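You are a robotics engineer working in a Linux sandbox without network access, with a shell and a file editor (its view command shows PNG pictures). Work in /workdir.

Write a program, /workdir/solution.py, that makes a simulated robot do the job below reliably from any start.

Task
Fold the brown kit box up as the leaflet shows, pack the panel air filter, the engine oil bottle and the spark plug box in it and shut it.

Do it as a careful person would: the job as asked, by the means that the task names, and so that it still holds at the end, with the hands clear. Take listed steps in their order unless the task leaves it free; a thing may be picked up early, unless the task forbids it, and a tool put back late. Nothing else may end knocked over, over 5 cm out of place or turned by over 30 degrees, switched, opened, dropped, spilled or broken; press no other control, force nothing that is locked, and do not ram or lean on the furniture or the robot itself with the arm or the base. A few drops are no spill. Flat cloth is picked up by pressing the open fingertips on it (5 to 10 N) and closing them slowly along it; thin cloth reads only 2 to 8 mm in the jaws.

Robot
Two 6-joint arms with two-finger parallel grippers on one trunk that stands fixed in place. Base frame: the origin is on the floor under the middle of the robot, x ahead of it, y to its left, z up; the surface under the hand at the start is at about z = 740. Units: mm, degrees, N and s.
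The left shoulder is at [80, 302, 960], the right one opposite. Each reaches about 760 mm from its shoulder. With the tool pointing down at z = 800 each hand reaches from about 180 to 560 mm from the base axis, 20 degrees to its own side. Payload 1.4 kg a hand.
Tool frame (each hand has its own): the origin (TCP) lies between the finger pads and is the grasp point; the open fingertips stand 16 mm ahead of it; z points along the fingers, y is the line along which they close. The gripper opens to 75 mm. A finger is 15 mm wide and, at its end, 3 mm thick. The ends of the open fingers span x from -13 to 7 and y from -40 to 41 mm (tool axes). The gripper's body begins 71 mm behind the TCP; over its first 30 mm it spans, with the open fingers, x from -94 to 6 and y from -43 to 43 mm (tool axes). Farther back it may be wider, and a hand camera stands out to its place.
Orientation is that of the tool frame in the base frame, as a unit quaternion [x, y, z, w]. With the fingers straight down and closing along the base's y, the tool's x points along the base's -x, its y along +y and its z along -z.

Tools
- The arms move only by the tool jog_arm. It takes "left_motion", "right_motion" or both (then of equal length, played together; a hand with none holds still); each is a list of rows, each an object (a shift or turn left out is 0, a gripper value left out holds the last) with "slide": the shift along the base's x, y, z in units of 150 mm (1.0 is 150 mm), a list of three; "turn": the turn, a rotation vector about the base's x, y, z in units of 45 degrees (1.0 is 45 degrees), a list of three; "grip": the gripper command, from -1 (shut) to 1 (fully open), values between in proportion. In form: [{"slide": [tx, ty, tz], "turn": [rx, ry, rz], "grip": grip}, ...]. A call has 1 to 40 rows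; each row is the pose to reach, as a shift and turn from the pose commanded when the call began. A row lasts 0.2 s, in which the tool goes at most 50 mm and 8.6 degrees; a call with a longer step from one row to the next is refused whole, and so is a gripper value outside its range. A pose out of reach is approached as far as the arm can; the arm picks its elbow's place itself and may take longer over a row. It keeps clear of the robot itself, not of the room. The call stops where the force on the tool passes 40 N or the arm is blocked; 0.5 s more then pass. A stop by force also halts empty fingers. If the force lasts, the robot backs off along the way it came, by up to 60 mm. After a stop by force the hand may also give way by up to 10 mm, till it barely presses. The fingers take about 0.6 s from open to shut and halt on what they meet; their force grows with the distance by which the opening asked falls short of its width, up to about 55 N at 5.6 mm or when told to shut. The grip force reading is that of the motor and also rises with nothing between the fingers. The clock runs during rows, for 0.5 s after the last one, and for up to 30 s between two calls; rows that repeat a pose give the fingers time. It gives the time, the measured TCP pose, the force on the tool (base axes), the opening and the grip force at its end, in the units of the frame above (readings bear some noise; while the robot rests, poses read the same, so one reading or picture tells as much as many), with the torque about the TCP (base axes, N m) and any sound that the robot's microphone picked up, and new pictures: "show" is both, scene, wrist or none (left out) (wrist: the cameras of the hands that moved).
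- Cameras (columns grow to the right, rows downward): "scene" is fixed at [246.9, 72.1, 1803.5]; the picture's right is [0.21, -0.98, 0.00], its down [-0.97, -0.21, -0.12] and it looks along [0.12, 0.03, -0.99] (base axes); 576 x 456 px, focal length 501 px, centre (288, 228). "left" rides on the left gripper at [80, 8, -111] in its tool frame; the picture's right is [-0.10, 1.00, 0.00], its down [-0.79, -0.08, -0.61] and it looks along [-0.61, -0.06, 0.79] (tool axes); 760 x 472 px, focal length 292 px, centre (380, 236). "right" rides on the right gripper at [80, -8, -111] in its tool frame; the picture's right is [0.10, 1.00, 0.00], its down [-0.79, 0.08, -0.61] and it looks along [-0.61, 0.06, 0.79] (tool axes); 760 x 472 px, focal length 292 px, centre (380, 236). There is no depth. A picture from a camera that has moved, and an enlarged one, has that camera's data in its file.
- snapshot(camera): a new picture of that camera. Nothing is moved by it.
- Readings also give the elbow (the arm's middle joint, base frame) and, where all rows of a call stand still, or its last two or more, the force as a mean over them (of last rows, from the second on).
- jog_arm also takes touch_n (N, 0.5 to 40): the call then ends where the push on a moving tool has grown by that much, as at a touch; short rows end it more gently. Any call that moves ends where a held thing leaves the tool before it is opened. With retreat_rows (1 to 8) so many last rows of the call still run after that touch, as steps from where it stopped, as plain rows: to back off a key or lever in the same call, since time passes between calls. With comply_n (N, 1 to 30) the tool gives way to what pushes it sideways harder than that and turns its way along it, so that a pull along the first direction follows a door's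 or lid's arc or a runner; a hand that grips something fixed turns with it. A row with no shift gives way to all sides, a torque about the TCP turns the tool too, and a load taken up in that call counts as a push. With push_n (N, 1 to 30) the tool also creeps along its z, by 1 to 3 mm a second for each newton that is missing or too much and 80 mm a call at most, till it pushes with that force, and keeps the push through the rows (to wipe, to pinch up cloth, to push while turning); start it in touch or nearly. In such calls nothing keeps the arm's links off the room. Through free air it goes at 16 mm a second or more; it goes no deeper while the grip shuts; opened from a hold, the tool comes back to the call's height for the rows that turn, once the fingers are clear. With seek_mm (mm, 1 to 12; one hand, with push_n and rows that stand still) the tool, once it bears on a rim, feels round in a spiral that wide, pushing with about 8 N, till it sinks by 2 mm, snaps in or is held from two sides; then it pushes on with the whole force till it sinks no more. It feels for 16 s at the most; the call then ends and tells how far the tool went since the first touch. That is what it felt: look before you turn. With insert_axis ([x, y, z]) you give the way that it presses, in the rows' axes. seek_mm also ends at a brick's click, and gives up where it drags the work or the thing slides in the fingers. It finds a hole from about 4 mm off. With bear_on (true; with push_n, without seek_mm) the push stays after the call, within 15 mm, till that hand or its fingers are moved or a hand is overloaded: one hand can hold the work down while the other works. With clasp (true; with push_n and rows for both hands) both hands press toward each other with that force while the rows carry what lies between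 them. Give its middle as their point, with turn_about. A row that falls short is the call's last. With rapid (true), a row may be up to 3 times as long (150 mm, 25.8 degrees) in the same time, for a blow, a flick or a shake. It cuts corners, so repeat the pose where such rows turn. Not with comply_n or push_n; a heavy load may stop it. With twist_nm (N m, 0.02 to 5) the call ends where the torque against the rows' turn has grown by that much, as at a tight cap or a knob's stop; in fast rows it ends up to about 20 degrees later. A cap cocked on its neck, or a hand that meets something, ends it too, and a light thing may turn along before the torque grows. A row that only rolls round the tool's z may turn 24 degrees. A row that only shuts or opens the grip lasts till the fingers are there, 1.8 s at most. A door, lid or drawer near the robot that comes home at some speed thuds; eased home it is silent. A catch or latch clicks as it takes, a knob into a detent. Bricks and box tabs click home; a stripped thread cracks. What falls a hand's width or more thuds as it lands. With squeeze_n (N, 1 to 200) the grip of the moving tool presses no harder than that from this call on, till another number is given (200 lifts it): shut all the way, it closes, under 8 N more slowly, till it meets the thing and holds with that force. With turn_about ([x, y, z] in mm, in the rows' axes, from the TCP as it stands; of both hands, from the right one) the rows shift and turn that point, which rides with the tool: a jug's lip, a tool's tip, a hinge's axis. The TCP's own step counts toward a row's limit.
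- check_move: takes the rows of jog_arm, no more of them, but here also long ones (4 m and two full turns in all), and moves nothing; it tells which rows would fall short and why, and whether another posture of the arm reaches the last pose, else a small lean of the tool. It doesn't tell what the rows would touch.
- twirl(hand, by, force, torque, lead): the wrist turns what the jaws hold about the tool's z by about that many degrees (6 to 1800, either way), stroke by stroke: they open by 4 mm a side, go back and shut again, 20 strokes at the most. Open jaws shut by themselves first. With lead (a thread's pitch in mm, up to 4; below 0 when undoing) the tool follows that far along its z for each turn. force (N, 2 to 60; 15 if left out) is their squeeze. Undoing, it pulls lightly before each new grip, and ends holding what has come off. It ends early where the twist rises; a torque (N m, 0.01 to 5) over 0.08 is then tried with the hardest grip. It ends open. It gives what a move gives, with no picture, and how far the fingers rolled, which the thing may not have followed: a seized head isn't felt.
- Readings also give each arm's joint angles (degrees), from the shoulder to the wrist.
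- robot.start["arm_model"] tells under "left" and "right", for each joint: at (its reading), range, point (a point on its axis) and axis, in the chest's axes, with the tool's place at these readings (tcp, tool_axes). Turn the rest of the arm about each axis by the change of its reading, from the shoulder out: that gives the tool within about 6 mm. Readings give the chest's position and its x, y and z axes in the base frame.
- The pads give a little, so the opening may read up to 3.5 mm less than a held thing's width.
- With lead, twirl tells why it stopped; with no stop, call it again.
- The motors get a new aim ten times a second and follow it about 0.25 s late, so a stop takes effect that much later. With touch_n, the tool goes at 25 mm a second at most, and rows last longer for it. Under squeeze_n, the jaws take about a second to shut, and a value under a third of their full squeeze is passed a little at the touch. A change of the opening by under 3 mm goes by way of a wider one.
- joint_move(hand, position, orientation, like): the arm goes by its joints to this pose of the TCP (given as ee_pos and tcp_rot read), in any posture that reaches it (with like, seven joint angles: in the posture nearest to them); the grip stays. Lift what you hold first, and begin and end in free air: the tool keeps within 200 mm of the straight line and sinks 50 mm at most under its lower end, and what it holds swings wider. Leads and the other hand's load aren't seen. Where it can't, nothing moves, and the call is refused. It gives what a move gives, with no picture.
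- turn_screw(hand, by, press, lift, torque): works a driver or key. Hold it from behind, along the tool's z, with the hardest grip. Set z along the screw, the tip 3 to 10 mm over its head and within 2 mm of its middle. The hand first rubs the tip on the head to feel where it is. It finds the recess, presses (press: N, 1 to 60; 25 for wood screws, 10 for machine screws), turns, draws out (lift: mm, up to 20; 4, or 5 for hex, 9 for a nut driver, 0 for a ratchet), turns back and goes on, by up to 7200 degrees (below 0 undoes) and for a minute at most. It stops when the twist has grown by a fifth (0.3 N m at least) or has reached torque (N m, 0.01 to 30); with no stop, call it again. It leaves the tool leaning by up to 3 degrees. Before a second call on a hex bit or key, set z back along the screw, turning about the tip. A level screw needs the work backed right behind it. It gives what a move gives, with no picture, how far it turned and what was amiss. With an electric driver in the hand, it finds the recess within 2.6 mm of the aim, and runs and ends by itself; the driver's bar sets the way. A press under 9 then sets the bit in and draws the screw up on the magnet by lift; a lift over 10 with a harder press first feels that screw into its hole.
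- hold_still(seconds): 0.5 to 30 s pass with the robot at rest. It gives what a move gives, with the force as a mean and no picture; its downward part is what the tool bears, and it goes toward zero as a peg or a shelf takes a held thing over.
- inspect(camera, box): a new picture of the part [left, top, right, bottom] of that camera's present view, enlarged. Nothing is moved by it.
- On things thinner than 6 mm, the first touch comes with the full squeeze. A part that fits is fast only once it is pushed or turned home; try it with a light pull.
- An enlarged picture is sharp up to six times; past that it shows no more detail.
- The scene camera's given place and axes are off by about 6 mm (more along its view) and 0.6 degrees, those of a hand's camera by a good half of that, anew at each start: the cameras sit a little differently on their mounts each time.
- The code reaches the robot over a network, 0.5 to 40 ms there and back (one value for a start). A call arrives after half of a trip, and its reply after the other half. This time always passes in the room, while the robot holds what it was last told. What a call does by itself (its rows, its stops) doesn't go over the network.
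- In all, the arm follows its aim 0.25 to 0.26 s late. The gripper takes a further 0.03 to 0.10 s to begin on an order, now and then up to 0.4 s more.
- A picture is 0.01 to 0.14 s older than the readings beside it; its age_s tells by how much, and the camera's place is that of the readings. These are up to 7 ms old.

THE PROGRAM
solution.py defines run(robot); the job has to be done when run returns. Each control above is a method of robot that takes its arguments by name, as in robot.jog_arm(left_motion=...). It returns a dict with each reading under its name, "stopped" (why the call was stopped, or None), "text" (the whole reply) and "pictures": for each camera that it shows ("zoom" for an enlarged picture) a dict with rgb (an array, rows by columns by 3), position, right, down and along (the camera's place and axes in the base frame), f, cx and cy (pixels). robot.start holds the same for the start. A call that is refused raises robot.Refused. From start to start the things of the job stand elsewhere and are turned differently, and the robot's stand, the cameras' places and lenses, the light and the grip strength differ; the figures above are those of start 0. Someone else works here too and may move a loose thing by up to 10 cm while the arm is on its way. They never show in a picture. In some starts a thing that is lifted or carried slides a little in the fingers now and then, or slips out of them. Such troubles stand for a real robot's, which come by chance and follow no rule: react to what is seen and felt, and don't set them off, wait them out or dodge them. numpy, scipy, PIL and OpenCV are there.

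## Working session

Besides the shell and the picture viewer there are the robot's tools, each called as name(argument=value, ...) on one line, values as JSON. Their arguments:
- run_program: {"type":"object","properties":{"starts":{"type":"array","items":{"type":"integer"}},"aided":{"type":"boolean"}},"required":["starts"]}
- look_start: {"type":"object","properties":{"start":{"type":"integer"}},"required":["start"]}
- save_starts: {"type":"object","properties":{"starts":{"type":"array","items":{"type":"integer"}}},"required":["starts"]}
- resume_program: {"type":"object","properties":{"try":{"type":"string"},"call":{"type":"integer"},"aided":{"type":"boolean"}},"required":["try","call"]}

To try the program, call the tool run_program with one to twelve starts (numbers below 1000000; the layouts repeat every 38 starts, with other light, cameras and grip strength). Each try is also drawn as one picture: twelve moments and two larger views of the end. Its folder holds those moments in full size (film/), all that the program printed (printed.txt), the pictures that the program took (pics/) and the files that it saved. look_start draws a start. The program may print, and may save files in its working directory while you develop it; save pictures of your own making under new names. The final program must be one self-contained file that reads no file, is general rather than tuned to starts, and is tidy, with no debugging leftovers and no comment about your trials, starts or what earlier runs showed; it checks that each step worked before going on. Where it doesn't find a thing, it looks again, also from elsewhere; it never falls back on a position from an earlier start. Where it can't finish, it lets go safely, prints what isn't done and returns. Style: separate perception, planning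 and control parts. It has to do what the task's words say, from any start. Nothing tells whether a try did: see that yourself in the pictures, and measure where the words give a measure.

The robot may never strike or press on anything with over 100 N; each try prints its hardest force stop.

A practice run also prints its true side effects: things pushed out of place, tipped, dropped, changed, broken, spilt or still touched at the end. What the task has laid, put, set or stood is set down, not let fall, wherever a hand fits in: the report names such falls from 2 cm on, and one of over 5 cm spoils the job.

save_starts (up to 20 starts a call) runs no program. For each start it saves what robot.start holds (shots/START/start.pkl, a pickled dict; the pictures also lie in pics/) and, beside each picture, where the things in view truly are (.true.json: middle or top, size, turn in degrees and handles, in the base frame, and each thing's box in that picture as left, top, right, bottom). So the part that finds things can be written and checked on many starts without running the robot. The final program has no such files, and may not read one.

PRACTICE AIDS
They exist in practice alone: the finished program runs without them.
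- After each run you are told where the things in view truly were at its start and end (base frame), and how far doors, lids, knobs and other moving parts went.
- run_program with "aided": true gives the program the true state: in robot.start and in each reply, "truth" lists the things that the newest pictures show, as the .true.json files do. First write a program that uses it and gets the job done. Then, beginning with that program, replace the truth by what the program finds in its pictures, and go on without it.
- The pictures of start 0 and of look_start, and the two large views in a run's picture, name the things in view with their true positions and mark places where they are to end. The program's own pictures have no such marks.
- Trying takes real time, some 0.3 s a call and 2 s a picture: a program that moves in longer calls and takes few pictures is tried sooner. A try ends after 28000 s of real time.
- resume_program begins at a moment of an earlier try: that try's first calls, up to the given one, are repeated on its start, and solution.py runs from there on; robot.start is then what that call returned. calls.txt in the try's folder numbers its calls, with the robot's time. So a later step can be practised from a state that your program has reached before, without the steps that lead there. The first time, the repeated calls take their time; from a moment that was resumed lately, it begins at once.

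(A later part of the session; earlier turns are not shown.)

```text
truly, at the start (base frame, mm): brown kit box middle [386.0, 91.0, 741.0], turned 119.0 degrees; panel air filter middle [497.0, 335.0, 750.0], turned 177.0 degrees; brown kit box inside top [382.0, 89.0, 743.0], turned 119.0 degrees; engine oil bottle middle [344.0, -247.0, 752.0], turned 4.0 degrees; spark plug box middle [272.0, 364.0, 752.0], turned 95.0 degrees; brown kit box left lid wing middle [282.0, -85.0, 741.0], turned to 0.0 degrees (shut 90.0, open 0.0); brown kit box right front ear middle [405.0, 234.0, 741.0], turned to -0.0 degrees (shut 90.0, open 0.0); brown kit box lid middle [233.0, 6.0, 741.0], turned to -0.0 degrees (shut 90.0, open 0.0); brown kit box right wall top middle [311.0, 226.0, 741.0], turned to 0.0 degrees (shut 90.0, open 0.0); brown kit box right inner wall middle [295.0, 254.0, 741.0], turned to 0.0 degrees (shut 90.0, open 0.0); brown kit box left back ear middle [366.0, -53.0, 741.0], turned to 0.0 degrees (shut 90.0, open 0.0); brown kit box right outer wall middle [326.0, 198.0, 741.0], turned to -0.0 degrees (shut 90.0, open 0.0); brown kit box back wall middle [309.0, 48.0, 741.0], turned to -0.0 degrees (shut 90.0, open 0.0); brown kit box tuck flap middle [161.0, -34.0, 741.0], turned to -0.0 degrees (shut 90.0, open 0.0); brown kit box front wall middle [462.0, 133.0, 741.0], turned to 0.0 degrees (shut 90.0, open 0.0); brown kit box right lid wing middle [182.0, 96.0, 741.0], turned to 0.0 degrees (shut 90.0, open 0.0)
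truly, at the end (base frame, mm): spark plug box middle [431.0, 2.0, 755.0], turned 3.0 degrees; brown kit box left wall top middle [425.0, 92.0, 799.0], turned to 93.7 degrees (shut 90.0, open 0.0); brown kit box right front ear middle [399.0, -90.0, 771.0], turned to 89.5 degrees (shut 90.0, open 0.0); brown kit box right wall top middle [435.0, -88.0, 799.0], turned to 93.0 degrees (shut 90.0, open 0.0); brown kit box left outer wall middle [425.0, 95.0, 771.0], turned to 89.5 degrees (shut 90.0, open 0.0); brown kit box right outer wall middle [435.0, -91.0, 771.0], turned to 89.5 degrees (shut 90.0, open 0.0); brown kit box left inner wall middle [425.0, 88.0, 771.0], turned to 85.6 degrees (shut 90.0, open 0.0); brown kit box left lid wing middle [428.0, 85.0, 776.0], turned to 88.9 degrees (shut 90.0, open 0.0); brown kit box right inner wall middle [434.0, -84.0, 771.0], turned to 86.3 degrees (shut 90.0, open 0.0); brown kit box right lid wing middle [437.0, -80.0, 776.0], turned to 88.9 degrees (shut 90.0, open 0.0)
truly, parts that move: brown kit box left lid wing turns from 90 (shut) to 0 (open) degrees: 0 at the start, 0 to 95.3 on the way, 88.9 at the end; brown kit box right front ear turns from 90 (shut) to 0 (open) degrees: -0 at the start, -17.8 to 172 on the way, 89.5 at the end; brown kit box lid turns from 90 (shut) to 0 (open) degrees: -0 at the start, -24.9 to 94.3 on the way, 94.2 at the end; brown kit box right wall top turns from 90 (shut) to 0 (open) degrees: 0 at the start, 0 to 96 on the way, 93 at the end; brown kit box right inner wall turns from 90 (shut) to 0 (open) degrees: 0 at the start, 0 to 111 on the way, 86.3 at the end; brown kit box left back ear turns from 90 (shut) to 0 (open) degrees: 0 at the start, -1.4 to 168.6 on the way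, 89.5 at the end; brown kit box right outer wall turns from 90 (shut) to 0 (open) degrees: -0 at the start, -0 to 90.7 on the way, 89.5 at the end; brown kit box back wall turns from 90 (shut) to 0 (open) degrees: -0 at the start, -0 to 138.9 on the way, 88.1 at the end

start 30077: the program ran to its end; ended at 730 s after 533 calls; force stops 1, the hardest at 47 N; side effects: none; picture: runs/130_start30077/film.png
truly, at the start (base frame, mm): brown kit box middle [384.0, -169.0, 741.0], turned 83.0 degrees; panel air filter middle [436.0, 116.0, 750.0], turned 34.0 degrees; brown kit box inside top [380.0, -168.0, 743.0], turned 83.0 degrees; engine oil bottle middle [469.0, -471.0, 752.0], turned 62.0 degrees; spark plug box middle [335.0, 245.0, 752.0], turned 48.0 degrees; brown kit box left back ear middle [283.0, -273.0, 741.0], turned to 0.0 degrees (shut 90.0, open 0.0); brown kit box left outer wall middle [368.0, -290.0, 741.0], turned to -0.0 degrees (shut 90.0, open 0.0); brown kit box back wall middle [296.0, -158.0, 741.0], turned to -0.0 degrees (shut 90.0, open 0.0); brown kit box left wall top middle [364.0, -323.0, 741.0], turned to 0.0 degrees (shut 90.0, open 0.0); brown kit box right lid wing middle [223.0, -44.0, 741.0], turned to 0.0 degrees (shut 90.0, open 0.0); brown kit box left lid wing middle [196.0, -249.0, 741.0], turned to 0.0 degrees (shut 90.0, open 0.0); brown kit box right back ear middle [312.0, -43.0, 741.0], turned to 0.0 degrees (shut 90.0, open 0.0); brown kit box left inner wall middle [360.0, -354.0, 741.0], turned to 0.0 degrees (shut 90.0, open 0.0); brown kit box lid middle [211.0, -147.0, 741.0], turned to -0.0 degrees (shut 90.0, open 0.0); brown kit box left front ear middle [455.0, -295.0, 741.0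], turned to -0.0 degrees (shut 90.0, open 0.0); brown kit box right inner wall middle [408.0, 16.0, 741.0], turned to 0.0 degrees (shut 90.0, open 0.0)
truly, at the end (base frame, mm): spark plug box middle [422.0, 4.0, 755.0], turned 1.0 degrees; brown kit box left wall top middle [421.0, 94.0, 800.0], turned to 89.1 degrees (shut 90.0, open 0.0); brown kit box right front ear middle [389.0, -87.0, 772.0], turned to 89.5 degrees (shut 90.0, open 0.0); brown kit box right wall top middle [425.0, -87.0, 799.0], turned to 92.6 degrees (shut 90.0, open 0.0); brown kit box left outer wall middle [421.0, 97.0, 771.0], turned to 89.5 degrees (shut 90.0, open 0.0); brown kit box right outer wall middle [425.0, -90.0, 771.0], turned to 89.5 degrees (shut 90.0, open 0.0); brown kit box left inner wall middle [421.0, 90.0, 771.0], turned to 90.3 degrees (shut 90.0, open 0.0); brown kit box right inner wall middle [425.0, -83.0, 771.0], turned to 86.7 degrees (shut 90.0, open 0.0); brown kit box left lid wing middle [425.0, 86.0, 776.0], turned to 88.8 degrees (shut 90.0, open 0.0); brown kit box right lid wing middle [428.0, -79.0, 776.0], turned to 88.9 degrees (shut 90.0, open 0.0)
truly, parts that move: brown kit box left back ear turns from 90 (shut) to 0 (open) degrees: 0 at the start, -3.9 to 168.9 on the way, 89.5 at the end; brown kit box left outer wall turns from 90 (shut) to 0 (open) degrees: -0 at the start, -0 to 90.7 on the way, 89.5 at the end; brown kit box back wall turns from 90 (shut) to 0 (open) degrees: -0 at the start, -0 to 139.1 on the way, 88 at the end; brown kit box left wall top turns from 90 (shut) to 0 (open) degrees: 0 at the start, 0 to 91.1 on the way, 89.1 at the end; brown kit box right lid wing turns from 90 (shut) to 0 (open) degrees: 0 at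 the start, -0.2 to 90.9 on the way, 88.9 at the end; brown kit box left lid wing turns from 90 (shut) to 0 (open) degrees: 0 at the start, 0 to 95.5 on the way, 88.8 at the end; brown kit box right back ear turns from 90 (shut) to 0 (open) degrees: 0 at the start, -7.4 to 172 on the way, 89.5 at the end; brown kit box left inner wall turns from 90 (shut) to 0 (open) degrees: 0 at the start, 0 to 111.4 on the way, 90.3 at the end

start 30130: the program ran to its end; ended at 716 s after 511 calls; force stops 2, the hardest at 49 N; side effects: none; picture: runs/130_start30130/film.png
truly, at the start (base frame, mm): brown kit box middle [484.0, 0.0, 741.0], turned 66.0 degrees; panel air filter middle [627.0, 360.0, 750.0], turned 10.0 degrees; brown kit box inside top [480.0, 1.0, 743.0], turned 66.0 degrees; engine oil bottle middle [409.0, -356.0, 752.0], turned -169.0 degrees; spark plug box middle [487.0, 278.0, 752.0], turned -60.0 degrees; brown kit box right lid wing middle [365.0, 165.0, 741.0], turned to 0.0 degrees (shut 90.0, open 0.0); brown kit box tuck flap middle [249.0, 103.0, 741.0], turned to -0.0 degrees (shut 90.0, open 0.0); brown kit box lid middle [324.0, 70.0, 741.0], turned to -0.0 degrees (shut 90.0, open 0.0); brown kit box back wall middle [403.0, 35.0, 741.0], turned to -0.0 degrees (shut 90.0, open 0.0); brown kit box right back ear middle [451.0, 141.0, 741.0], turned to 0.0 degrees (shut 90.0, open 0.0); brown kit box left lid wing middle [282.0, -24.0, 741.0], turned to 0.0 degrees (shut 90.0, open 0.0); brown kit box left back ear middle [358.0, -72.0, 741.0], turned to 0.0 degrees (shut 90.0, open 0.0); brown kit box right outer wall middle [533.0, 112.0, 741.0], turned to -0.0 degrees (shut 90.0, open 0.0); brown kit box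 right wall top middle [546.0, 141.0, 741.0], turned to 0.0 degrees (shut 90.0, open 0.0); brown kit box right inner wall middle [559.0, 171.0, 741.0], turned to 0.0 degrees (shut 90.0, open 0.0); brown kit box left inner wall middle [409.0, -171.0, 741.0], turned to 0.0 degrees (shut 90.0, open 0.0)
truly, at the end (base frame, mm): spark plug box middle [429.0, -8.0, 755.0], turned 2.0 degrees; brown kit box right front ear middle [396.0, -95.0, 772.0], turned to 89.5 degrees (shut 90.0, open 0.0); brown kit box right wall top middle [432.0, -94.0, 799.0], turned to 92.6 degrees (shut 90.0, open 0.0); brown kit box left wall top middle [427.0, 86.0, 799.0], turned to 91.2 degrees (shut 90.0, open 0.0); brown kit box right outer wall middle [432.0, -97.0, 771.0], turned to 89.5 degrees (shut 90.0, open 0.0); brown kit box left outer wall middle [427.0, 90.0, 771.0], turned to 89.5 degrees (shut 90.0, open 0.0); brown kit box right lid wing middle [435.0, -86.0, 776.0], turned to 88.9 degrees (shut 90.0, open 0.0); brown kit box left inner wall middle [427.0, 83.0, 771.0], turned to 88.1 degrees (shut 90.0, open 0.0); brown kit box front wall middle [368.0, -5.0, 770.0], turned to 84.7 degrees (shut 90.0, open 0.0)
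truly, parts that move: brown kit box right lid wing turns from 90 (shut) to 0 (open) degrees: 0 at the start, -0.2 to 97.2 on the way, 88.9 at the end; brown kit box tuck flap turns from 90 (shut) to 0 (open) degrees: -0 at the start, -1.1 to 106.1 on the way, 84.3 at the end; brown kit box lid turns from 90 (shut) to 0 (open) degrees: -0 at the start, -26.5 to 94.8 on the way, 94.7 at the end; brown kit box back wall turns from 90 (shut) to 0 (open) degrees: -0 at the start, -0 to 138.6 on the way, 87.6 at the end; brown kit box right back ear turns from 90 (shut) to 0 (open) degrees: 0 at the start, -6.6 to 169.6 on the way, 89.5 at the end; brown kit box left lid wing turns from 90 (shut) to 0 (open) degrees: 0 at the start, 0 to 88.9 on the way, 88.9 at the end; brown kit box left back ear turns from 90 (shut) to 0 (open) degrees: 0 at the start, -2.7 to 171.8 on the way, 89.5 at the end; brown kit box right outer wall turns from 90 (shut) to 0 (open) degrees: -0 at the start, -1.9 to 90.7 on the way, 89.5 at the end
```

```bash
cd /workdir && ./sm 130; cat runs/130_start30100/log.txt | cut -c1-220 | tail -60
```

```text
12687: lid=94 tuck=86 Lw=89 Rw=89  cl=4 rolls=2 tk=1  pack the engine oil bottle: stopped in row 11 (right hand): the held thing left the tool; the commanded ;OK;
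30025: lid=93 tuck=86 Lw=89 Rw=89  cl=4 rolls=2 tk=1  move the spark plug box aside: the spark plug box has moved;OK;
30034: lid=94 tuck=85 Lw=89 Rw=89  cl=4 rolls=2 tk=1  move the spark plug box aside: stopped in row 11 (left hand): the held thing left the tool; the commande;OK;
30035: lid=94 tuck=85 Lw=89 Rw=89  cl=4 rolls=2 tk=1 OK;
30037: lid=94 tuck=84 Lw=89 Rw=89  cl=4 rolls=2 tk=1 OK;
30077: lid=94 tuck=85 Lw=89 Rw=89  cl=4 rolls=2 tk=1 OK;
30082: lid=94 tuck=84 Lw=89 Rw=89  cl=4 rolls=2 tk=1  move the engine oil bottle aside: the engine oil bottle has moved; move the engine oil bottle aside: stopped in row 7 (right hand): the held thing left the tool; the comma; move the engine oil bottle aside: stopped in row 3 (right hand): the held thing left the tool; the comma; move the spark plug box aside: something lies under the spark plug box; pack the spark plug box: stopped in row 4 (left hand): the held thing left the tool; the commanded pose ;OK;
30087: lid=93 tuck=86 Lw=89 Rw=89  cl=4 rolls=2 tk=1  slide the blank between the hands: stopped in row 3 (right hand): the force on the tool passed its limit;OK;
30100: lid=78 tuck=96 Lw=88 Rw=88  cl=4 rolls=2 tk=5 Stopped: could not tuck the flap in and shut the lid. Not done: shutting the lid.;
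30105: lid=94 tuck=85 Lw=89 Rw=89  cl=4 rolls=2 tk=1 OK;
30130: lid=95 tuck=84 Lw=89 Rw=89  cl=4 rolls=2 tk=1  move the spark plug box aside: the spark plug box has moved;OK;
30135: lid=95 tuck=84 Lw=89 Rw=89  cl=4 rolls=2 tk=1 OK;
frame (-9.8,3.6,-0.2) box (521.2,-25.9,100.8) bench 420.0 425.0
61 52s move the engine oil bottle aside
 true (521.2,-25.9,100.8) | err (0.0,0.5,0.0) tuck=-4 q0.96
80 71s slide the blank between the hands
 true (454.0,-10.9,162.3) | err (1.7,0.4,0.1) q0.96
 true (454.0,-10.9,162.3) | err (1.3,0.5,0.2) q0.96
107 97s slide the blank between the hands
 true (415.3,-0.8,176.4) | err (1.1,0.3,-0.0) q0.98
133 122s pry the front wall off the table
 true (415.3,-0.7,176.5) F=14 | err (1.4,0.3,-0.1) q0.98
155 150s pry the lid off the table
 true (415.2,-0.2,176.2) F=14 lid=18 | err (1.3,0.2,0.0) q0.98
176 183s fold the back wall up
 true (416.8,7.5,175.7) F=14 B=76 | err (0.7,0.2,0.0) q0.95
204 230s fold the front wall up
 true (416.5,6.9,175.8) F=83 B=76 | err (0.9,-0.1,0.1) q0.94
222 269s turn the box to face the robot
 true (424.4,0.9,-90.3) F=80 B=73 | err (0.0,-0.8,-0.1) q0.92
234 289s fold the left ears in
 true (422.6,0.3,-90.0) F=75 B=66 LFe=102 LBe=102 | err (0.0,-0.7,0.0) q0.91
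253 331s fold the right ears in
 true (420.7,0.6,-90.4) F=74 B=70 LFe=102 LBe=102 RFe=102 RBe=101 | err (0.2,-0.3,-0.0) q0.95
272 376s roll the left side wall over
 change 0.004
 NOTE 300 heard click, click
 true (420.3,0.2,-90.1) F=84 B=88 LFe=90 LBe=90 Lo=90 Lt=87 Li=92 RFe=101 RBe=97 | err (0.2,-1.4,0.2) q0.94
312 435s roll the right side wall over
 change 0.002
 NOTE 332 heard click, click
 true (418.6,1.1,-89.9) F=86 B=88 LFe=90 LBe=90 Lo=90 Lt=86 Li=93 RFe=90 RBe=90 Ro=90 Rt=93 Ri=86 | err (0.1,-1.8,-0.0) Lt=4 Ri=4 q0.94
344 486s pack the panel air filter
 true (418.6,1.1,-89.9) F=86 B=88 LFe=90 LBe=90 Lo=90 Lt=86 Li=93 RFe=90 RBe=90 Ro=90 Rt=93 Ri=86 | err (-0.0,-2.1,0.1) Lt=4 Ri=4 q0.94
367 515s pack the engine oil bottle
 true (418.6,1.1,-89.9) F=86 B=88 LFe=90 LBe=90 Lo=90 Lt=86 Li=93 RFe=90 RBe=90 Ro=90 Rt=93 Ri=86 | err (0.1,-1.4,0.0) Lt=4 Ri=4 q0.94
390 539s pack the spark plug box
 true (418.6,1.1,-89.9) F=86 B=88 LFe=90 LBe=90 Lo=90 Lt=86 Li=93 RFe=90 RBe=90 Ro=90 Rt=93 Ri=86 | err (0.1,-1.2,0.1) Lt=4 Ri=4 q0.95
407 559s pack the spark plug box
 true (419.5,-6.9,-92.2) F=86 B=88 LFe=90 LBe=90 Lo=90 Lt=86 Li=93 RFe=90 RBe=90 Ro=90 Rt=93 Ri=86 | err (0.4,-1.1,0.3) Lt=4 Ri=4 q0.93
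431 584s fold the wings in and lower the lid
 true (426.8,-8.5,-93.5) F=86 B=89 lid=56 tuck=39 Lw=88 LFe=90 LBe=90 Lo=90 Lt=86 Li=93 Rw=88 RFe=90 RBe=90 Ro=90 Rt=93 Ri=86 | err (0.0,-1.7,0.0) Lw=4 Lt=4 Ri=4 q0.86
460 635s tuck the flap in and shut the lid
 true (426.5,-9.7,-93.4) F=85 B=89 lid=78 tuck=95 Lw=88 LFe=90 LBe=90 Lo=90 Lt=86 Li=93 Rw=88 RFe=90 RBe=90 Ro=90 Rt=93 Ri=87 | err (0.0,-0.8,0.0) Lt=4 Ri=3 q0.83
485 676s tuck the flap in and shut the lid
 true (426.5,-9.8,-93.4) F=85 B=89 lid=78 tuck=95 Lw=88 LFe=90 LBe=90 Lo=90 Lt=86 Li=93 Rw=88 RFe=90 RBe=90 Ro=90 Rt=93 Ri=87 | err (0.1,-1.8,0.1) Lt=4 Rw=5 Ri=3 q0.76
510 714s tuck the flap in and shut the lid
 true (426.3,-9.9,-93.1) F=85 B=90 lid=78 tuck=95 Lw=88 LFe=90 LBe=90 Lo=90 Lt=86 Li=93 Rw=88 RFe=90 RBe=90 Ro=90 Rt=93 Ri=87 | err (-0.1,-3.5,-0.0) Lw=3 Lt=4 Li=-3 Rw=10 Ri=3 q0.80
535 753s tuck the flap in and shut the lid
 true (426.0,-10.4,-93.2) F=85 B=90 lid=78 tuck=96 Lw=88 LFe=90 LBe=90 Lo=90 Lt=92 Li=89 Rw=88 RFe=90 RBe=90 Ro=90 Rt=92 Ri=87 | err (-0.2,-0.5,0.1) Lw=4 Rw=10 Ri=3 q0.77
560 791s tuck the flap in and shut the lid
Stopped: could not tuck the flap in and shut the lid. Not done: shutting the lid.
end call 560 clock 791 real 1241
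```

View /workdir/runs/130_start30100/film.png

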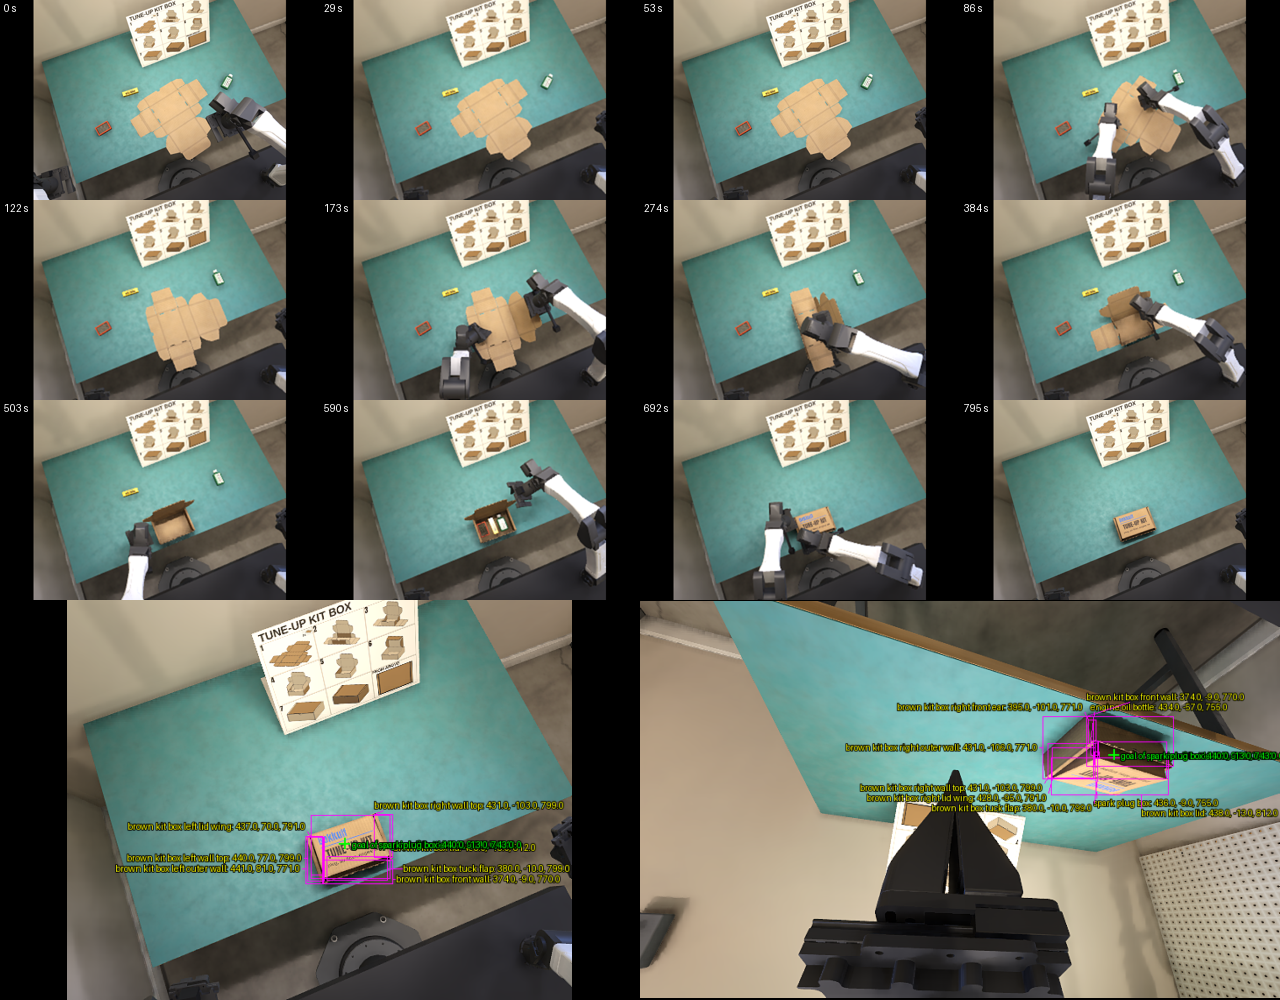

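```bash
cd /workdir && sed -n 530,657p src/h_skills.py; cat src/i_job.py
```

```text
    world.stroked.add(hand)
    press_rim(world, hand)
    if arms.clicks or stood:
        world.locked.add(hand)
    clamp.leave()


# ======================================================================================================
# Control: the lid
# ======================================================================================================

HELD_GAPE = 90


def flap_aim(box, hand, flap, gape, angle, back=0, opening=None):
    """A grip on the tuck flap or on a hand's own lid wing, or the pose that far back from it."""
    s, name = -SIDE[hand], flap if flap == "tuck" else f"{hand} {flap}"
    slant, x, y = (50, 25, 252) if flap == "tuck" else (40, 121, 189)
    along, across = np.array([-s * sin(slant), -cos(slant), 0]), np.array([s * cos(slant), -sin(slant), 0])
    grip = tool_at(np.c_[across, np.cross(along, across), along], (s * x, y, 0), (0, 0, 16 + back))
    return Aim(panel_poses(box, {"back": 87, "lid": 93 - gape, name: angle})[name] @ grip, opening=opening)


def wing_aims(box, stages, hands=HANDS):
    return {hand: [flap_aim(box, hand, "wing", *stage) for stage in stages] for hand in hands}


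def crease_tuck(world, wing):
    """Bends the tuck flap with the left hand while the right one holds the lid by its wing."""
    arms, box, tuck = world.arms, world.box, world.folds["tuck"]
    arms.swing("left", flap_aim(box, "left", "tuck", HELD_GAPE, tuck, 70).T)
    arms.move({"left": [flap_aim(box, "left", "tuck", HELD_GAPE, tuck, back, 70) for back in (70, 70, 70, 0)]})
    arms.pinch("left", "the tuck flap")
    stages = ((92, 30), (95, 60), (97, 84), (97, 84), (94, 60), (HELD_GAPE, 40))
    arms.move({"left": [flap_aim(box, "left", "tuck", *stage) for stage in stages],
               "right": [flap_aim(box, "right", "wing", stage[0], wing) for stage in stages]})
    arms.grip("left", 40)
    arms.move({"left": flap_aim(box, "left", "tuck", *stages[-1], 82)})


def on_tuck(side, gape, height=0, push=0):
    """The shut fingertips on the tuck flap, close to its crease."""
    flap = rot(EY, gape - 36)
    place = [62, -20, WALL + height] + rot(EY, gape) @ [-LID, 0, 0] + flap @ [-14, 0, CARD / 2]
    return side.aim(place, (0, 25, 0, 75), (6, 0, 16), -push * flap @ EZ, 0)


def lower_lid(world):
    """Folds the tuck flap and the wings in and lowers the lid till the wings run inside the side walls."""
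    arms, box, folds = world.arms, world.box, world.folds
    sides = {hand: Side(box, hand) for hand in HANDS}

    def take_wing(hand, gape):
        wing = folds[hand + " wing"]
        arms.move(wing_aims(box, [(min(gape, HELD_GAPE), wing, 60, 70)] * 3 + [(min(gape, 94), wing)], [hand]))
        arms.pinch(hand, "the lid's wing")
        arms.move(wing_aims(box, [(HELD_GAPE, wing)], [hand]))

    def leave_wing(hand):
        arms.grip(hand, 24)
        arms.move({hand: [flap_aim(box, hand, "wing", 50, 92, 26), sides[hand].aim((-40, 135, 100), (72, 0))]})

    arms.swing("right", flap_aim(box, "right", "wing", HELD_GAPE, folds["right wing"], 60).T)
    take_wing("right", gape_of(folds))
    if folds["tuck"] < 30:
        crease_tuck(world, folds["right wing"])
    else:
        arms.swing("left", flap_aim(box, "left", "wing", HELD_GAPE, folds["left wing"], 60).T)
    take_wing("left", HELD_GAPE)
    arms.move(wing_aims(box, ((90, 20), (89, 40), (86, 60), (78, 80), (74, 93))))
    arms.move(wing_aims(box, ((66, 93), (58, 92), (49, 92))))
    leave_wing("right")
    side = sides["right"]
    arms.move({"right": [side.aim((-30, 130, 185), (15, 20, 0, 45), opening=0),
                         on_tuck(side, 49, 35), on_tuck(side, 49, 2)]})
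    leave_wing("left")
    arms.move({"left": sides["left"].aim((-60, 200, 130), (45, 15))})
    arms.move({"right": [on_tuck(side, gape, 0, 3) for gape in (45, 35, 25, 15, 8)]}, speed=80)
    arms.move({"right": [on_tuck(side, 28), on_tuck(side, 40, 15), on_tuck(side, 40, 45)]})


def ramp_aim(side, gape, tuck, push=0, back=0):
    """The sloping back of one finger against the tuck flap's edge, which slides down it as the flap folds."""
    edge = [63, -28, WALL] + rot(EY, gape) @ [-LID, 0, 0] + rot(EY, gape - tuck) @ [-TUCK, 0, CARD / 2]
    roll, nod = np.interp(tuck, (45, 85), (70, 90)), np.interp(tuck, (85, 105), (0, 5))
    place = edge - [back + np.interp(roll, (70, 90), (15, 7)), 0, np.interp(tuck, (40, 105), (13, 17))]
    slope = np.interp(tuck, (45, 105), (38, 15))
    return side.aim(np.maximum(place, [-np.inf, -np.inf, 62]), (0, 15, 0, roll, nod), (0, 15, 16),
                    (push * cos(slope), 0, -push * sin(slope)), 30)


def on_lid(side, gape, height=0, push=0):
    lid = rot(EY, gape)
    return side.aim([62, 42, WALL] + lid @ [-78, 0, CARD / 2 + height], (-8, 52), (6, 2, 16), -push * lid @ EZ, 0)


def tuck_in(world):
    """The right hand folds the tuck flap under and guides it like a shoehorn while the left one lowers the lid."""
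    arms, left, right = world.arms, Side(world.box, "left"), Side(world.box, "right")
    gape, tuck = gape_of(world.folds), world.folds["tuck"]
    nod = np.interp(gape, (30, 36), (8, 12))

    def horn(u, z, opening=0, force=(0, 0, 0)):
        return right.aim((u, -28, z), (0, 15, 0, 90, nod), (0, opening / 2, 16), force, opening)

    pin = Pin(world, "left", (10, 86, WALL), (10, 26), press=24)
    arms.swing("left", pin.above(50, 50).T)
    arms.swing("right", raised(ramp_aim(right, gape, tuck, back=20).T, 80))
    arms.move({"left": pin.above(30, 30)}, settle=2)
    pin.take()
    arms.move({"right": ramp_aim(right, gape, tuck, back=8)})
    stages = [(angle, np.interp(angle, (40, 60, 90), (2, 4, 4.5))) for angle in np.linspace(tuck, 104, 7)]
    arms.move({"right": [ramp_aim(right, gape, *stage) for stage in stages],
               "left": [pin.against((push, 0, 0)) for _, push in stages]}, speed=60)
    arms.move({"right": horn(-56, 50, 30, (3, 0, 0))}, speed=60)
    arms.move({"right": horn(-58, 50, 12, (2, 0, 0))}, speed=60, settle=1)
    arms.pinch("right", "the front wall", squeeze=10)
    pin.leave(40, 20)
    arms.move({"right": horn(-62, 50, 0, (0, 0, -3)), "left": left.aim((15, 110, 140), (5, 45))})
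    arms.move({"left": on_lid(left, gape + 6, 15)})
    arms.move({"left": [on_lid(left, gape + 3)] + [on_lid(left, g, 0, 12) for g in np.linspace(gape, 9, 5)]}, speed=30)
    arms.grip("right", 12)
    arms.move({"right": [horn(-62, 66, 12), horn(-72, 85, 12)]}, speed=60)
    arms.move({"right": right.aim((-80, 100, 140), (0, 25, 0, 90))})
    arms.move({"left": [on_lid(left, 4, 0, 12), on_lid(left, -1, 0, 22)]}, speed=50)
    arms.move({"left": on_lid(left, 0, 70)})


# ======================================================================================================
# The job
# ======================================================================================================

class Step(NamedTuple):
    """A piece of work: what it does, the skill that does it, and the folds that it should leave."""
    name: str
    skill: object
    arguments: tuple = ()
    folds: dict = {}
    tries: int = 4


def wall_step(world):
    folds = world.folds
    for part in sorted(world.parts, key=lambda part: world.parts[part].pose[0, 3]):
        if (footprint(world.parts[part].corners()) & busy_cells(world.box, world.bench)).any():
            return Step(f"move the {part.name} aside", park_part, (part,), tries=6)
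    leeway = np.add((22, 6), np.multiply((3, 1.5), max(0, sum(world.slides.values()) - 3)))
    lid_is_low = folds["back"] < 25
    if lid_is_low and (apart(world.box, world.bench.crosswise) > leeway).any():
        return Step("slide the blank between the hands", slide_blank, tries=9)
    if apart(world.box, world.bench.crosswise)[1] > 40:
        raise Mishap("the box has been turned away with its walls only half up")
    if lid_is_low and folds["front"] < 9:
        return Step("pry the front wall off the table", pry_front_wall, folds={"front": 13}, tries=6)
    if folds["back"] + folds["lid"] < 10:
        return Step("pry the lid off the table", pry_lid, folds={"lid": 18, "back": 2}, tries=6)
    if folds["back"] < WALL_UP:
        return Step("fold the back wall up", fold_back_wall, folds={"back": 76, "lid": 0})
    return Step("fold the front wall up", fold_front_wall, folds={"front": 84})


def next_step(world):
    """The first step of the leaflet that isn't seen to be done."""
    folds = world.folds
    turned = apart(world.box, world.bench.crosswise)[1] > 30
    if min(folds["front"], folds["back"]) < (WALL_LEANING if turned else WALL_UP):
        return wall_step(world)
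    packed = len(world.locked) == len(HANDS) and not world.parts
    if packed and gape_of(folds) < SHUT_GAPE:
        return None
    if packed and gape_of(folds) < LOWERED_GAPE:
        return Step("tuck the flap in and shut the lid", tuck_in, folds={"lid": 95, "tuck": 84})
    if (apart(world.box, world.bench.facing) > (18, 6)).any():
        return Step("turn the box to face the robot", carry_box, tries=6)
    for hand in HANDS:
        ears = {hand + " front ear": 102, hand + " back ear": 101}
        if min(folds[ear] for ear in ears) < EAR_IN and not side_stands(folds, hand):
            return Step(f"fold the {hand} ears in", fold_ears, (hand,), {**ears, "front": 75, "back": 69})
    for hand in HANDS:
        if not side_stands(folds, hand) or hand not in world.locked:
            squared = {**square_side(hand), "front": 85, "back": 86}
            return Step(f"roll the {hand} side wall over", fold_side_wall, (hand,), squared, tries=7)
    for part in world.parts:
        return Step(f"pack the {part.name}", pack_part, (part,), tries=6)
    return Step("fold the wings in and lower the lid", lower_lid,
                folds={"lid": 59, "tuck": 39, "left wing": 87, "right wing": 87})


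def prepare(world):
    if not any(world.calibrate() for _ in range(4)):
        raise Mishap("the cameras don't show the blank well enough")
    world.survey(PARTS)
    things = [apply(world.box, at_height(OUTLINE))] + [seen.corners() for seen in world.parts.values()]
    world.table = map_table([world.snapshot(name) for name in CAMERAS], things)
    world.bench = plan_bench(world.table)


def attempt(world, name, action, *arguments):
    """Tells whether an action went through. After a mishap the hands let go and withdraw."""
    try:
        action(world, *arguments)
        world.arms.rest()
    except (Mishap, ValueError, cv2.error) as mishap:  # the latter two come of a picture that can't be fitted
        print(f"Trying to {name}: {mishap}")
        world.arms.withdraw()
        return False
    return True


def review(world, step):
    world.look(step.folds)
    if step.skill in (park_part, pack_part):
        world.survey(list(world.parts))


def work(world):
    """Takes one step after the other, and looks after each what has come of it."""
    tries = collections.Counter()
    while step := next_step(world):
        tries[step.name] += 1
        if tries[step.name] > step.tries:
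            raise Mishap(f"could not {step.name}")
        attempt(world, step.name, step.skill, *step.arguments)
        if not any(attempt(world, "look at the work", review, step) for _ in range(2)):
            raise Mishap(f"lost sight of the work after trying to {step.name}")


def left_undone(world):
    folding = ["folding the box"] if len(world.locked) < len(HANDS) else []
    packing = [f"packing the {part.name}" for part in PARTS if part in world.parts or part not in world.brought]
    return ", ".join(folding + packing + ["shutting the lid"])


def run(robot):
    world = World(robot)
    try:
        prepare(world)
        work(world)
        print("The box is folded, packed and shut.")
    except Exception as trouble:  # whatever the cause, the hands have to let go
        print(f"Stopped: {trouble}. Not done: {left_undone(world)}.")
        world.arms.withdraw()
```

```bash
cd /workdir && cat dt; grep -n "tuck the flap" runs/130_start30100/detail.txt; awk '/584s fold the wings/,/714s tuck/' runs/130_start30100/detail.txt | cut -c1-260 | head -120
```

```text
#!/bin/bash
# ./dt run from to
awk -v a=$2 -v b=$3 '$1~/^[0-9]+$/{n=$1} n>=a&&n<=b' /workdir/runs/$1/detail.txt | grep -v "hardest\|^# true" | sed 's/fold_side_wall/fsw/;s/; the commanded.*//' | cut -c1-${W:-170}
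407:# 460 635s tuck the flap in and shut the lid
431:# 485 676s tuck the flap in and shut the lid
455:# 510 714s tuck the flap in and shut the lid
479:# 535 753s tuck the flap in and shut the lid
503:# 560 791s tuck the flap in and shut the lid
504:# Stopped: could not tuck the flap in and shut the lid. Not done: shutting the lid.
# 431 584s fold the wings in and lower the lid
432 lower_lid SW r[64 159 177]F[0 0 -2]o0.0 
433 take_wing r[68 120 130]F[1 -1 0]o70.5 
434 take_wing r[67 119 129]F[1 -1 -1]o2.0 
435 take_wing r[62 120 130]F[-3 0 -2]o2.0 lid=2 x=430
436 crease_tuck SW l[64 78 239]F[6 0 2]o0.0 r[62 121 130]F[-3 0 0]o2.0 
437 crease_tuck l[61 25 193]F[0 0 -1]o70.0 r[62 121 130]F[-2 1 -1]o2.0 
438 crease_tuck l[62 25 191]F[0 0 -1]o2.0 r[62 121 130]F[-3 0 -1]o2.0 x=428 y=-11
439 crease_tuck l[49 26 187]F[3 0 -1]o2.0 r[63 119 130]F[-3 1 -1]o2.0 tuck=39 x=430
440 crease_tuck l[49 26 187]F[0 1 0]o40.0 r[63 119 130]F[-4 0 0]o2.0 
441 crease_tuck l[15 89 228]F[-4 1 1]o40.0 r[63 119 130]F[-3 -1 0]o2.0 
442 take_wing l[62 121 128]F[-3 0 -1]o69.8 r[62 119 130]F[-3 1 -1]o2.0 
443 take_wing l[63 122 127]F[0 0 0]o2.0 r[62 119 130]F[-3 0 0]o2.0 
444 take_wing l[63 122 127]F[0 0 0]o2.0 r[62 119 130]F[-2 0 0]o2.0 
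445 lower_lid l[4 80 116]F[3 -3 0]o2.2 r[5 80 117]F[-2 -1 -1]o2.0 tuck=32 Lw=91 lid=17 Rw=93 x=428
446 lower_lid l[-15 80 88]F[-2 1 -1]o2.0 r[-15 80 87]F[-1 1 -3]o2.0 
447 leave_wing l[-16 80 87]F[-1 0 -2]o2.0 r[-16 82 86]F[0 0 -1]o24.0 Rw=86 y=-9
448 leave_wing l[-16 81 87]F[-1 1 -2]o2.0 r[-40 134 101]F[-1 2 2]o24.0 lid=41
449 lower_lid l[-16 81 87]F[-2 1 -1]o2.0 r[-26 -26 153]F[-1 1 -2]o0.0 tuck=34 B=89
450 leave_wing l[-16 83 86]F[0 0 -1]o24.0 r[-25 -25 153]F[-1 1 -2]o0.0 tuck=36 Lw=86
451 leave_wing l[-41 136 99]F[-2 0 3]o24.0 r[-25 -25 153]F[1 0 -1]o0.0 
452 lower_lid l[-60 200 131]F[-1 2 2]o24.0 r[-25 -25 153]F[1 -2 -1]o0.0 
453 lower_lid l[-60 200 131]F[-1 1 1]o24.0 r[-63 -23 70]F[1 0 -2]o0.0 tuck=51 Lw=88 lid=79 Rw=88 x=435 y=-11 air[439 48 753]-3t0 oil[433 -55 755]-2t0 plug[436 -8 755]179t0
454 lower_lid l[-60 200 131]F[-1 0 1]o24.0 r[-38 -25 182]F[1 -2 2]o0.0 tuck=39 lid=56 x=437
455 rest SW r[-37 -25 182]F[1 -1 1]o0.0 
456 rest l[-190 361 259]F[0 -1 0]o0.0 r[-37 -25 182]F[1 0 1]o0.0 
457 rest SW 
# true (426.8,-8.5,-93.5) F=86 B=89 lid=56 tuck=39 Lw=88 LFe=90 LBe=90 Lo=90 Lt=86 Li=93 Rw=88 RFe=90 RBe=90 Ro=90 Rt=93 Ri=86 | err (0.0,-1.7,0.0) Lw=4 Lt=4 Ri=4 q0.86
# 460 635s tuck the flap in and shut the lid
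461 tuck_in SW l[17 134 112]F[4 0 0]o0.0 
462 tuck_in SW l[17 134 111]F[2 -1 0]o0.0 r[-129 -35 193]F[3 -4 2]o0.0 
463 tuck_in l[16 114 91]F[0 0 -1]o0.0 r[-129 -35 193]F[2 -2 1]o0.0 
464 take l[17 85 74]F[4 -1 0]o0.0 r[-129 -35 193]F[2 -2 1]o0.0 
465 take l[13 91 54]F[0 0 -22]o0.0 r[-129 -35 193]F[0 -1 0]o0.0 yaw=-94
466 tuck_in l[13 90 54]F[0 0 -22]o0.0 r[-118 -33 112]F[2 -1 -1]o30.2 
467 tuck_in l[10 90 53]F[-4 0 -20]o0.0 r[-67 -24 61]F[4 -1 -2]o30.0 tuck=104 lid=54
468 tuck_in l[10 90 53]F[-3 1 -20]o0.0 r[-65 -26 49]F[1 -1 -1]o30.0 tuck=107 lid=59
469 tuck_in l[10 90 53]F[-3 0 -20]o0.0 r[-63 -25 49]F[4 -3 -2]o12.0 tuck=99
470 tuck_in l[10 90 53]F[-3 1 -21]o0.0 r[-60 -26 50]F[3 -3 0]o3.0 
471 leave l[15 105 101]F[0 1 2]o0.0 r[-60 -26 50]F[4 -3 -2]o2.8 
472 tuck_in l[16 111 140]F[5 0 1]o0.0 r[-62 -27 49]F[2 -2 -3]o2.8 
473 tuck_in l[21 40 124]F[5 -1 0]o0.0 r[-62 -27 49]F[1 -1 -5]o2.8 
474 tuck_in l[-12 45 71]F[-3 -6 -18]o0.0 r[-63 -27 49]F[1 -1 -4]o2.8 tuck=94 lid=79
475 tuck_in l[-12 45 71]F[-3 -6 -17]o0.0 r[-64 -27 49]F[0 0 -1]o11.8 
476 tuck_in l[-12 45 71]F[-3 -6 -17]o0.0 r[-77 -29 84]F[-2 3 0]o11.8 
477 tuck_in l[-12 45 71]F[-2 -7 -16]o0.0 r[-81 101 140]F[1 1 1]o11.8 
478 tuck_in l[-15 45 62]F[-4 -11 -31]o0.0 r[-81 101 140]F[0 0 1]o11.8 
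479 tuck_in l[-10 40 130]F[-2 1 3]o0.0 r[-81 101 140]F[0 0 1]o11.8 
480 rest SW r[-81 101 140]F[-1 0 0]o11.8 
481 rest SW 
482 rest r[-165 363 258]F[0 0 0]o0.0 
# true (426.5,-9.7,-93.4) F=85 B=89 lid=78 tuck=95 Lw=88 LFe=90 LBe=90 Lo=90 Lt=86 Li=93 Rw=88 RFe=90 RBe=90 Ro=90 Rt=93 Ri=87 | err (0.0,-0.8,0.0) Lt=4 Ri=3 q0.83
# 485 676s tuck the flap in and shut the lid
486 tuck_in SW l[18 134 112]F[2 -1 0]o0.0 
487 tuck_in SW l[18 134 112]F[1 0 0]o0.0 r[-95 -30 142]F[3 -3 1]o0.0 
488 tuck_in l[15 115 90]F[1 -1 -1]o0.0 r[-96 -30 142]F[2 -2 0]o0.0 
489 take l[16 84 74]F[4 -1 -1]o0.0 r[-96 -30 142]F[1 -2 0]o0.0 
490 take l[11 86 60]F[1 -2 -26]o0.0 r[-96 -30 142]F[1 -1 0]o0.0 
491 tuck_in l[11 86 60]F[0 -1 -27]o0.0 r[-85 -26 61]F[0 1 -2]o30.2 
492 tuck_in l[10 86 58]F[-1 -1 -26]o0.0 r[-70 -27 61]F[3 3 -4]o30.0 
493 tuck_in l[10 86 58]F[-2 -2 -26]o0.0 r[-71 -27 50]F[2 3 -4]o30.0 tuck=97
494 tuck_in l[10 86 58]F[-1 -2 -26]o0.0 r[-63 -27 51]F[4 -1 -1]o11.8 tuck=95
495 tuck_in l[10 86 58]F[-2 -2 -26]o0.0 r[-61 -27 51]F[4 -3 -2]o2.5 
496 leave l[16 105 101]F[-1 0 2]o0.0 r[-61 -27 51]F[3 -2 -2]o2.5 
497 tuck_in l[15 111 141]F[4 1 0]o0.0 r[-62 -27 51]F[0 2 -6]o2.5 
498 tuck_in l[-1 40 98]F[5 0 0]o0.0 r[-62 -27 51]F[0 1 -7]o2.5 
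499 tuck_in l[-9 41 70]F[0 -3 -15]o0.0 r[-62 -27 50]F[0 2 -7]o2.5 
500 tuck_in l[-9 41 70]F[-1 -3 -15]o0.0 r[-64 -27 51]F[1 0 0]o11.5 
501 tuck_in l[-10 41 70]F[-1 -2 -15]o0.0 r[-78 -27 84]F[0 0 2]o11.5 
502 tuck_in l[-10 41 70]F[-2 -2 -14]o0.0 r[-81 100 139]F[0 1 0]o11.5 
503 tuck_in l[-13 42 62]F[-4 -6 -30]o0.0 r[-81 101 139]F[-1 0 1]o11.5 
504 tuck_in l[-11 41 130]F[-1 -1 2]o0.0 r[-81 101 139]F[0 0 0]o11.5 
505 rest SW r[-81 101 139]F[0 0 0]o11.5 
506 rest SW 
507 rest r[-166 361 258]F[0 0 0]o0.0 
# true (426.5,-9.8,-93.4) F=85 B=89 lid=78 tuck=95 Lw=88 LFe=90 LBe=90 Lo=90 Lt=86 Li=93 Rw=88 RFe=90 RBe=90 Ro=90 Rt=93 Ri=87 | err (0.1,-1.8,0.1) Lt=4 Rw=5 Ri=3 q0.76
# 510 714s tuck the flap in and shut the lid
```

```bash
cd /workdir && W=230 ./dt 130_start30100 344 431; cat runs/130_start30100/printed.txt | tail -5
```

```text
345 take_part SW 
346 take_part l[129 335 65]F[-1 0 0]o74.5 
347 sight_part l[129 335 65]F[-3 -1 0]o74.5 
 find 348 panel cam z 892 misfit 1.9 err (-2.1,1.5,0.2) [72 48 20]
349 take_part l[129 338 5]F[1 0 -2]o74.5 
350 take_part l[130 337 4]F[0 0 0]o47.5 
351 carry_part l[129 337 41]F[0 1 1]o47.5 air[553 335 786]-80t0
352 carry_part l[-10 170 78]F[0 0 1]o47.5 air[416 168 824]0t0
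353 carry_part l[-4 42 83]F[3 -4 1]o47.5 air[422 40 829]0t10
354 carry_part l[2 43 58]F[0 0 0]o47.5 air[428 40 804]0t10
355 carry_part l[1 42 24]F[0 -1 -1]o47.5 air[428 41 770]0t10
356 carry_part l[1 42 12]F[2 -2 -2]o47.5 air[428 41 758]0t10
357 carry_part l[1 43 11]F[-1 1 0]o55.5 air[428 42 753]0t0
358 carry_part l[3 43 92]F[-1 1 2]o55.5 
359 pack_part l[-39 171 117]F[-2 2 -2]o55.5 
360 rest SW 
361 rest l[-177 358 260]F[0 0 0]o0.0 
 find 367 engin cam z 1863 misfit 5.6 err (0.8,9.7,-12.8) [88 24 44]
 find 367 engin cam z 1863 misfit 2.6 err (-1.4,1.8,5.6) [88 44 24]
# 367 515s pack the engine oil bottle
368 take_part SW 
369 take_part r[158 335 66]F[4 0 0]o74.5 
370 sight_part r[158 335 66]F[4 0 0]o74.5 
 find 371 engin cam z 887 misfit 1.4 err (-3.7,-2.5,0.7) [88 44 24]
372 take_part r[153 340 5]F[0 0 -1]o74.5 
373 take_part r[154 340 4]F[1 0 -1]o43.5 
374 carry_part r[152 340 40]F[1 0 3]o43.5 oil[584 -339 787]-2t0
375 carry_part r[-9 170 78]F[-2 0 2]o43.5 oil[421 -170 825]1t1
376 carry_part r[-5 44 83]F[3 -4 1]o43.5 oil[424 -45 830]1t10
377 carry_part r[1 45 57]F[1 0 -1]o43.5 oil[430 -45 805]1t10
378 carry_part r[0 45 23]F[1 1 -1]o43.5 oil[430 -45 771]1t10
379 carry_part r[0 45 12]F[2 -1 0]o43.5 oil[430 -45 760]1t10
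380 carry_part r[1 45 11]F[0 0 -1]o51.5 oil[430 -46 755]1t0
381 carry_part r[3 45 92]F[1 0 2]o51.5 
382 pack_part r[-38 170 118]F[-3 2 1]o51.5 
383 rest SW 
384 rest r[-178 360 260]F[0 0 0]o0.0 
 find 389 engin cam z 1863 misfit 2.6 err (-0.5,5.0,-1.1) [88 24 44]
# 390 539s pack the spark plug box
391 pull_part SW l[267 136 61]F[7 -2 -1]o0.0 
392 pull_part l[296 129 18]F[8 -2 -1]o0.0 
393 feel_table l[299 129 6]F[8 -3 -3]o0.0 
394 feel_table l[300 129 4]F[5 -1 -3]o0.0 
395 pull_part l[145 168 13]F[-4 -1 -1]o0.0 plug[540 178 752]84t0
396 pull_part l[169 163 62]F[-2 1 2]o0.0 
397 rest SW 
403 seek l[-178 359 258]F[-1 0 -1]o75.0 
404 seek SW l[-6 207 240]F[1 0 -1]o75.0 
 find 405 spark cam z 1106 misfit 1.9 err (1.3,-3.0,1.1) [85 24 24]
406 rest SW 
407 rest l[-177 360 258]F[0 0 -1]o0.0 
# 407 559s pack the spark plug box
408 take_part SW l[120 179 66]F[5 0 0]o0.0 
409 take_part l[119 178 66]F[3 -1 0]o75.0 
410 sight_part l[119 178 66]F[4 -1 0]o75.0 
 find 411 spark cam z 894 misfit 0.7 err (2.6,-1.2,0.2) [85 24 24]
412 take_part l[103 160 31]F[1 -11 -29]o75.0 Lw=4 lid=0 y=-2
413 take_part l[115 181 3]F[0 -2 -5]o23.5 Lw=-2 lid=-4 y=-6 air[428 38 753]0t0 oil[429 -50 755]1t0
414 carry_part l[115 181 41]F[2 0 1]o23.5 plug[539 178 790]84t0
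415 carry_part l[-9 170 78]F[-1 0 1]o23.5 Lw=0 lid=-1 y=-9 yaw=-92 air[431 34 753]-2t0 oil[429 -54 755]-1t0 plug[420 170 826]-179t1
416 carry_part l[-6 -2 79]F[2 -3 0]o23.5 plug[424 -3 828]-179t1
417 carry_part l[2 -1 53]F[2 -2 -1]o23.5 plug[430 -3 803]-180t0
418 carry_part l[3 -2 22]F[2 -1 -5]o23.5 plug[432 -4 772]-180t0
419 carry_part l[2 -4 9]F[0 -1 -1]o23.5 air[431 24 769]-4t73 plug[430 -7 758]-180t1
420 carry_part l[1 -3 7]F[0 1 -1]o31.5 air[432 50 753]-1t0 plug[430 -6 755]-180t0
421 carry_part l[1 -2 88]F[0 0 2]o31.5 
422 pack_part l[-38 171 117]F[-3 2 0]o31.5 
423 rest SW 
424 rest l[-176 358 260]F[-1 -1 -1]o0.0 
# 431 584s fold the wings in and lower the lid
```

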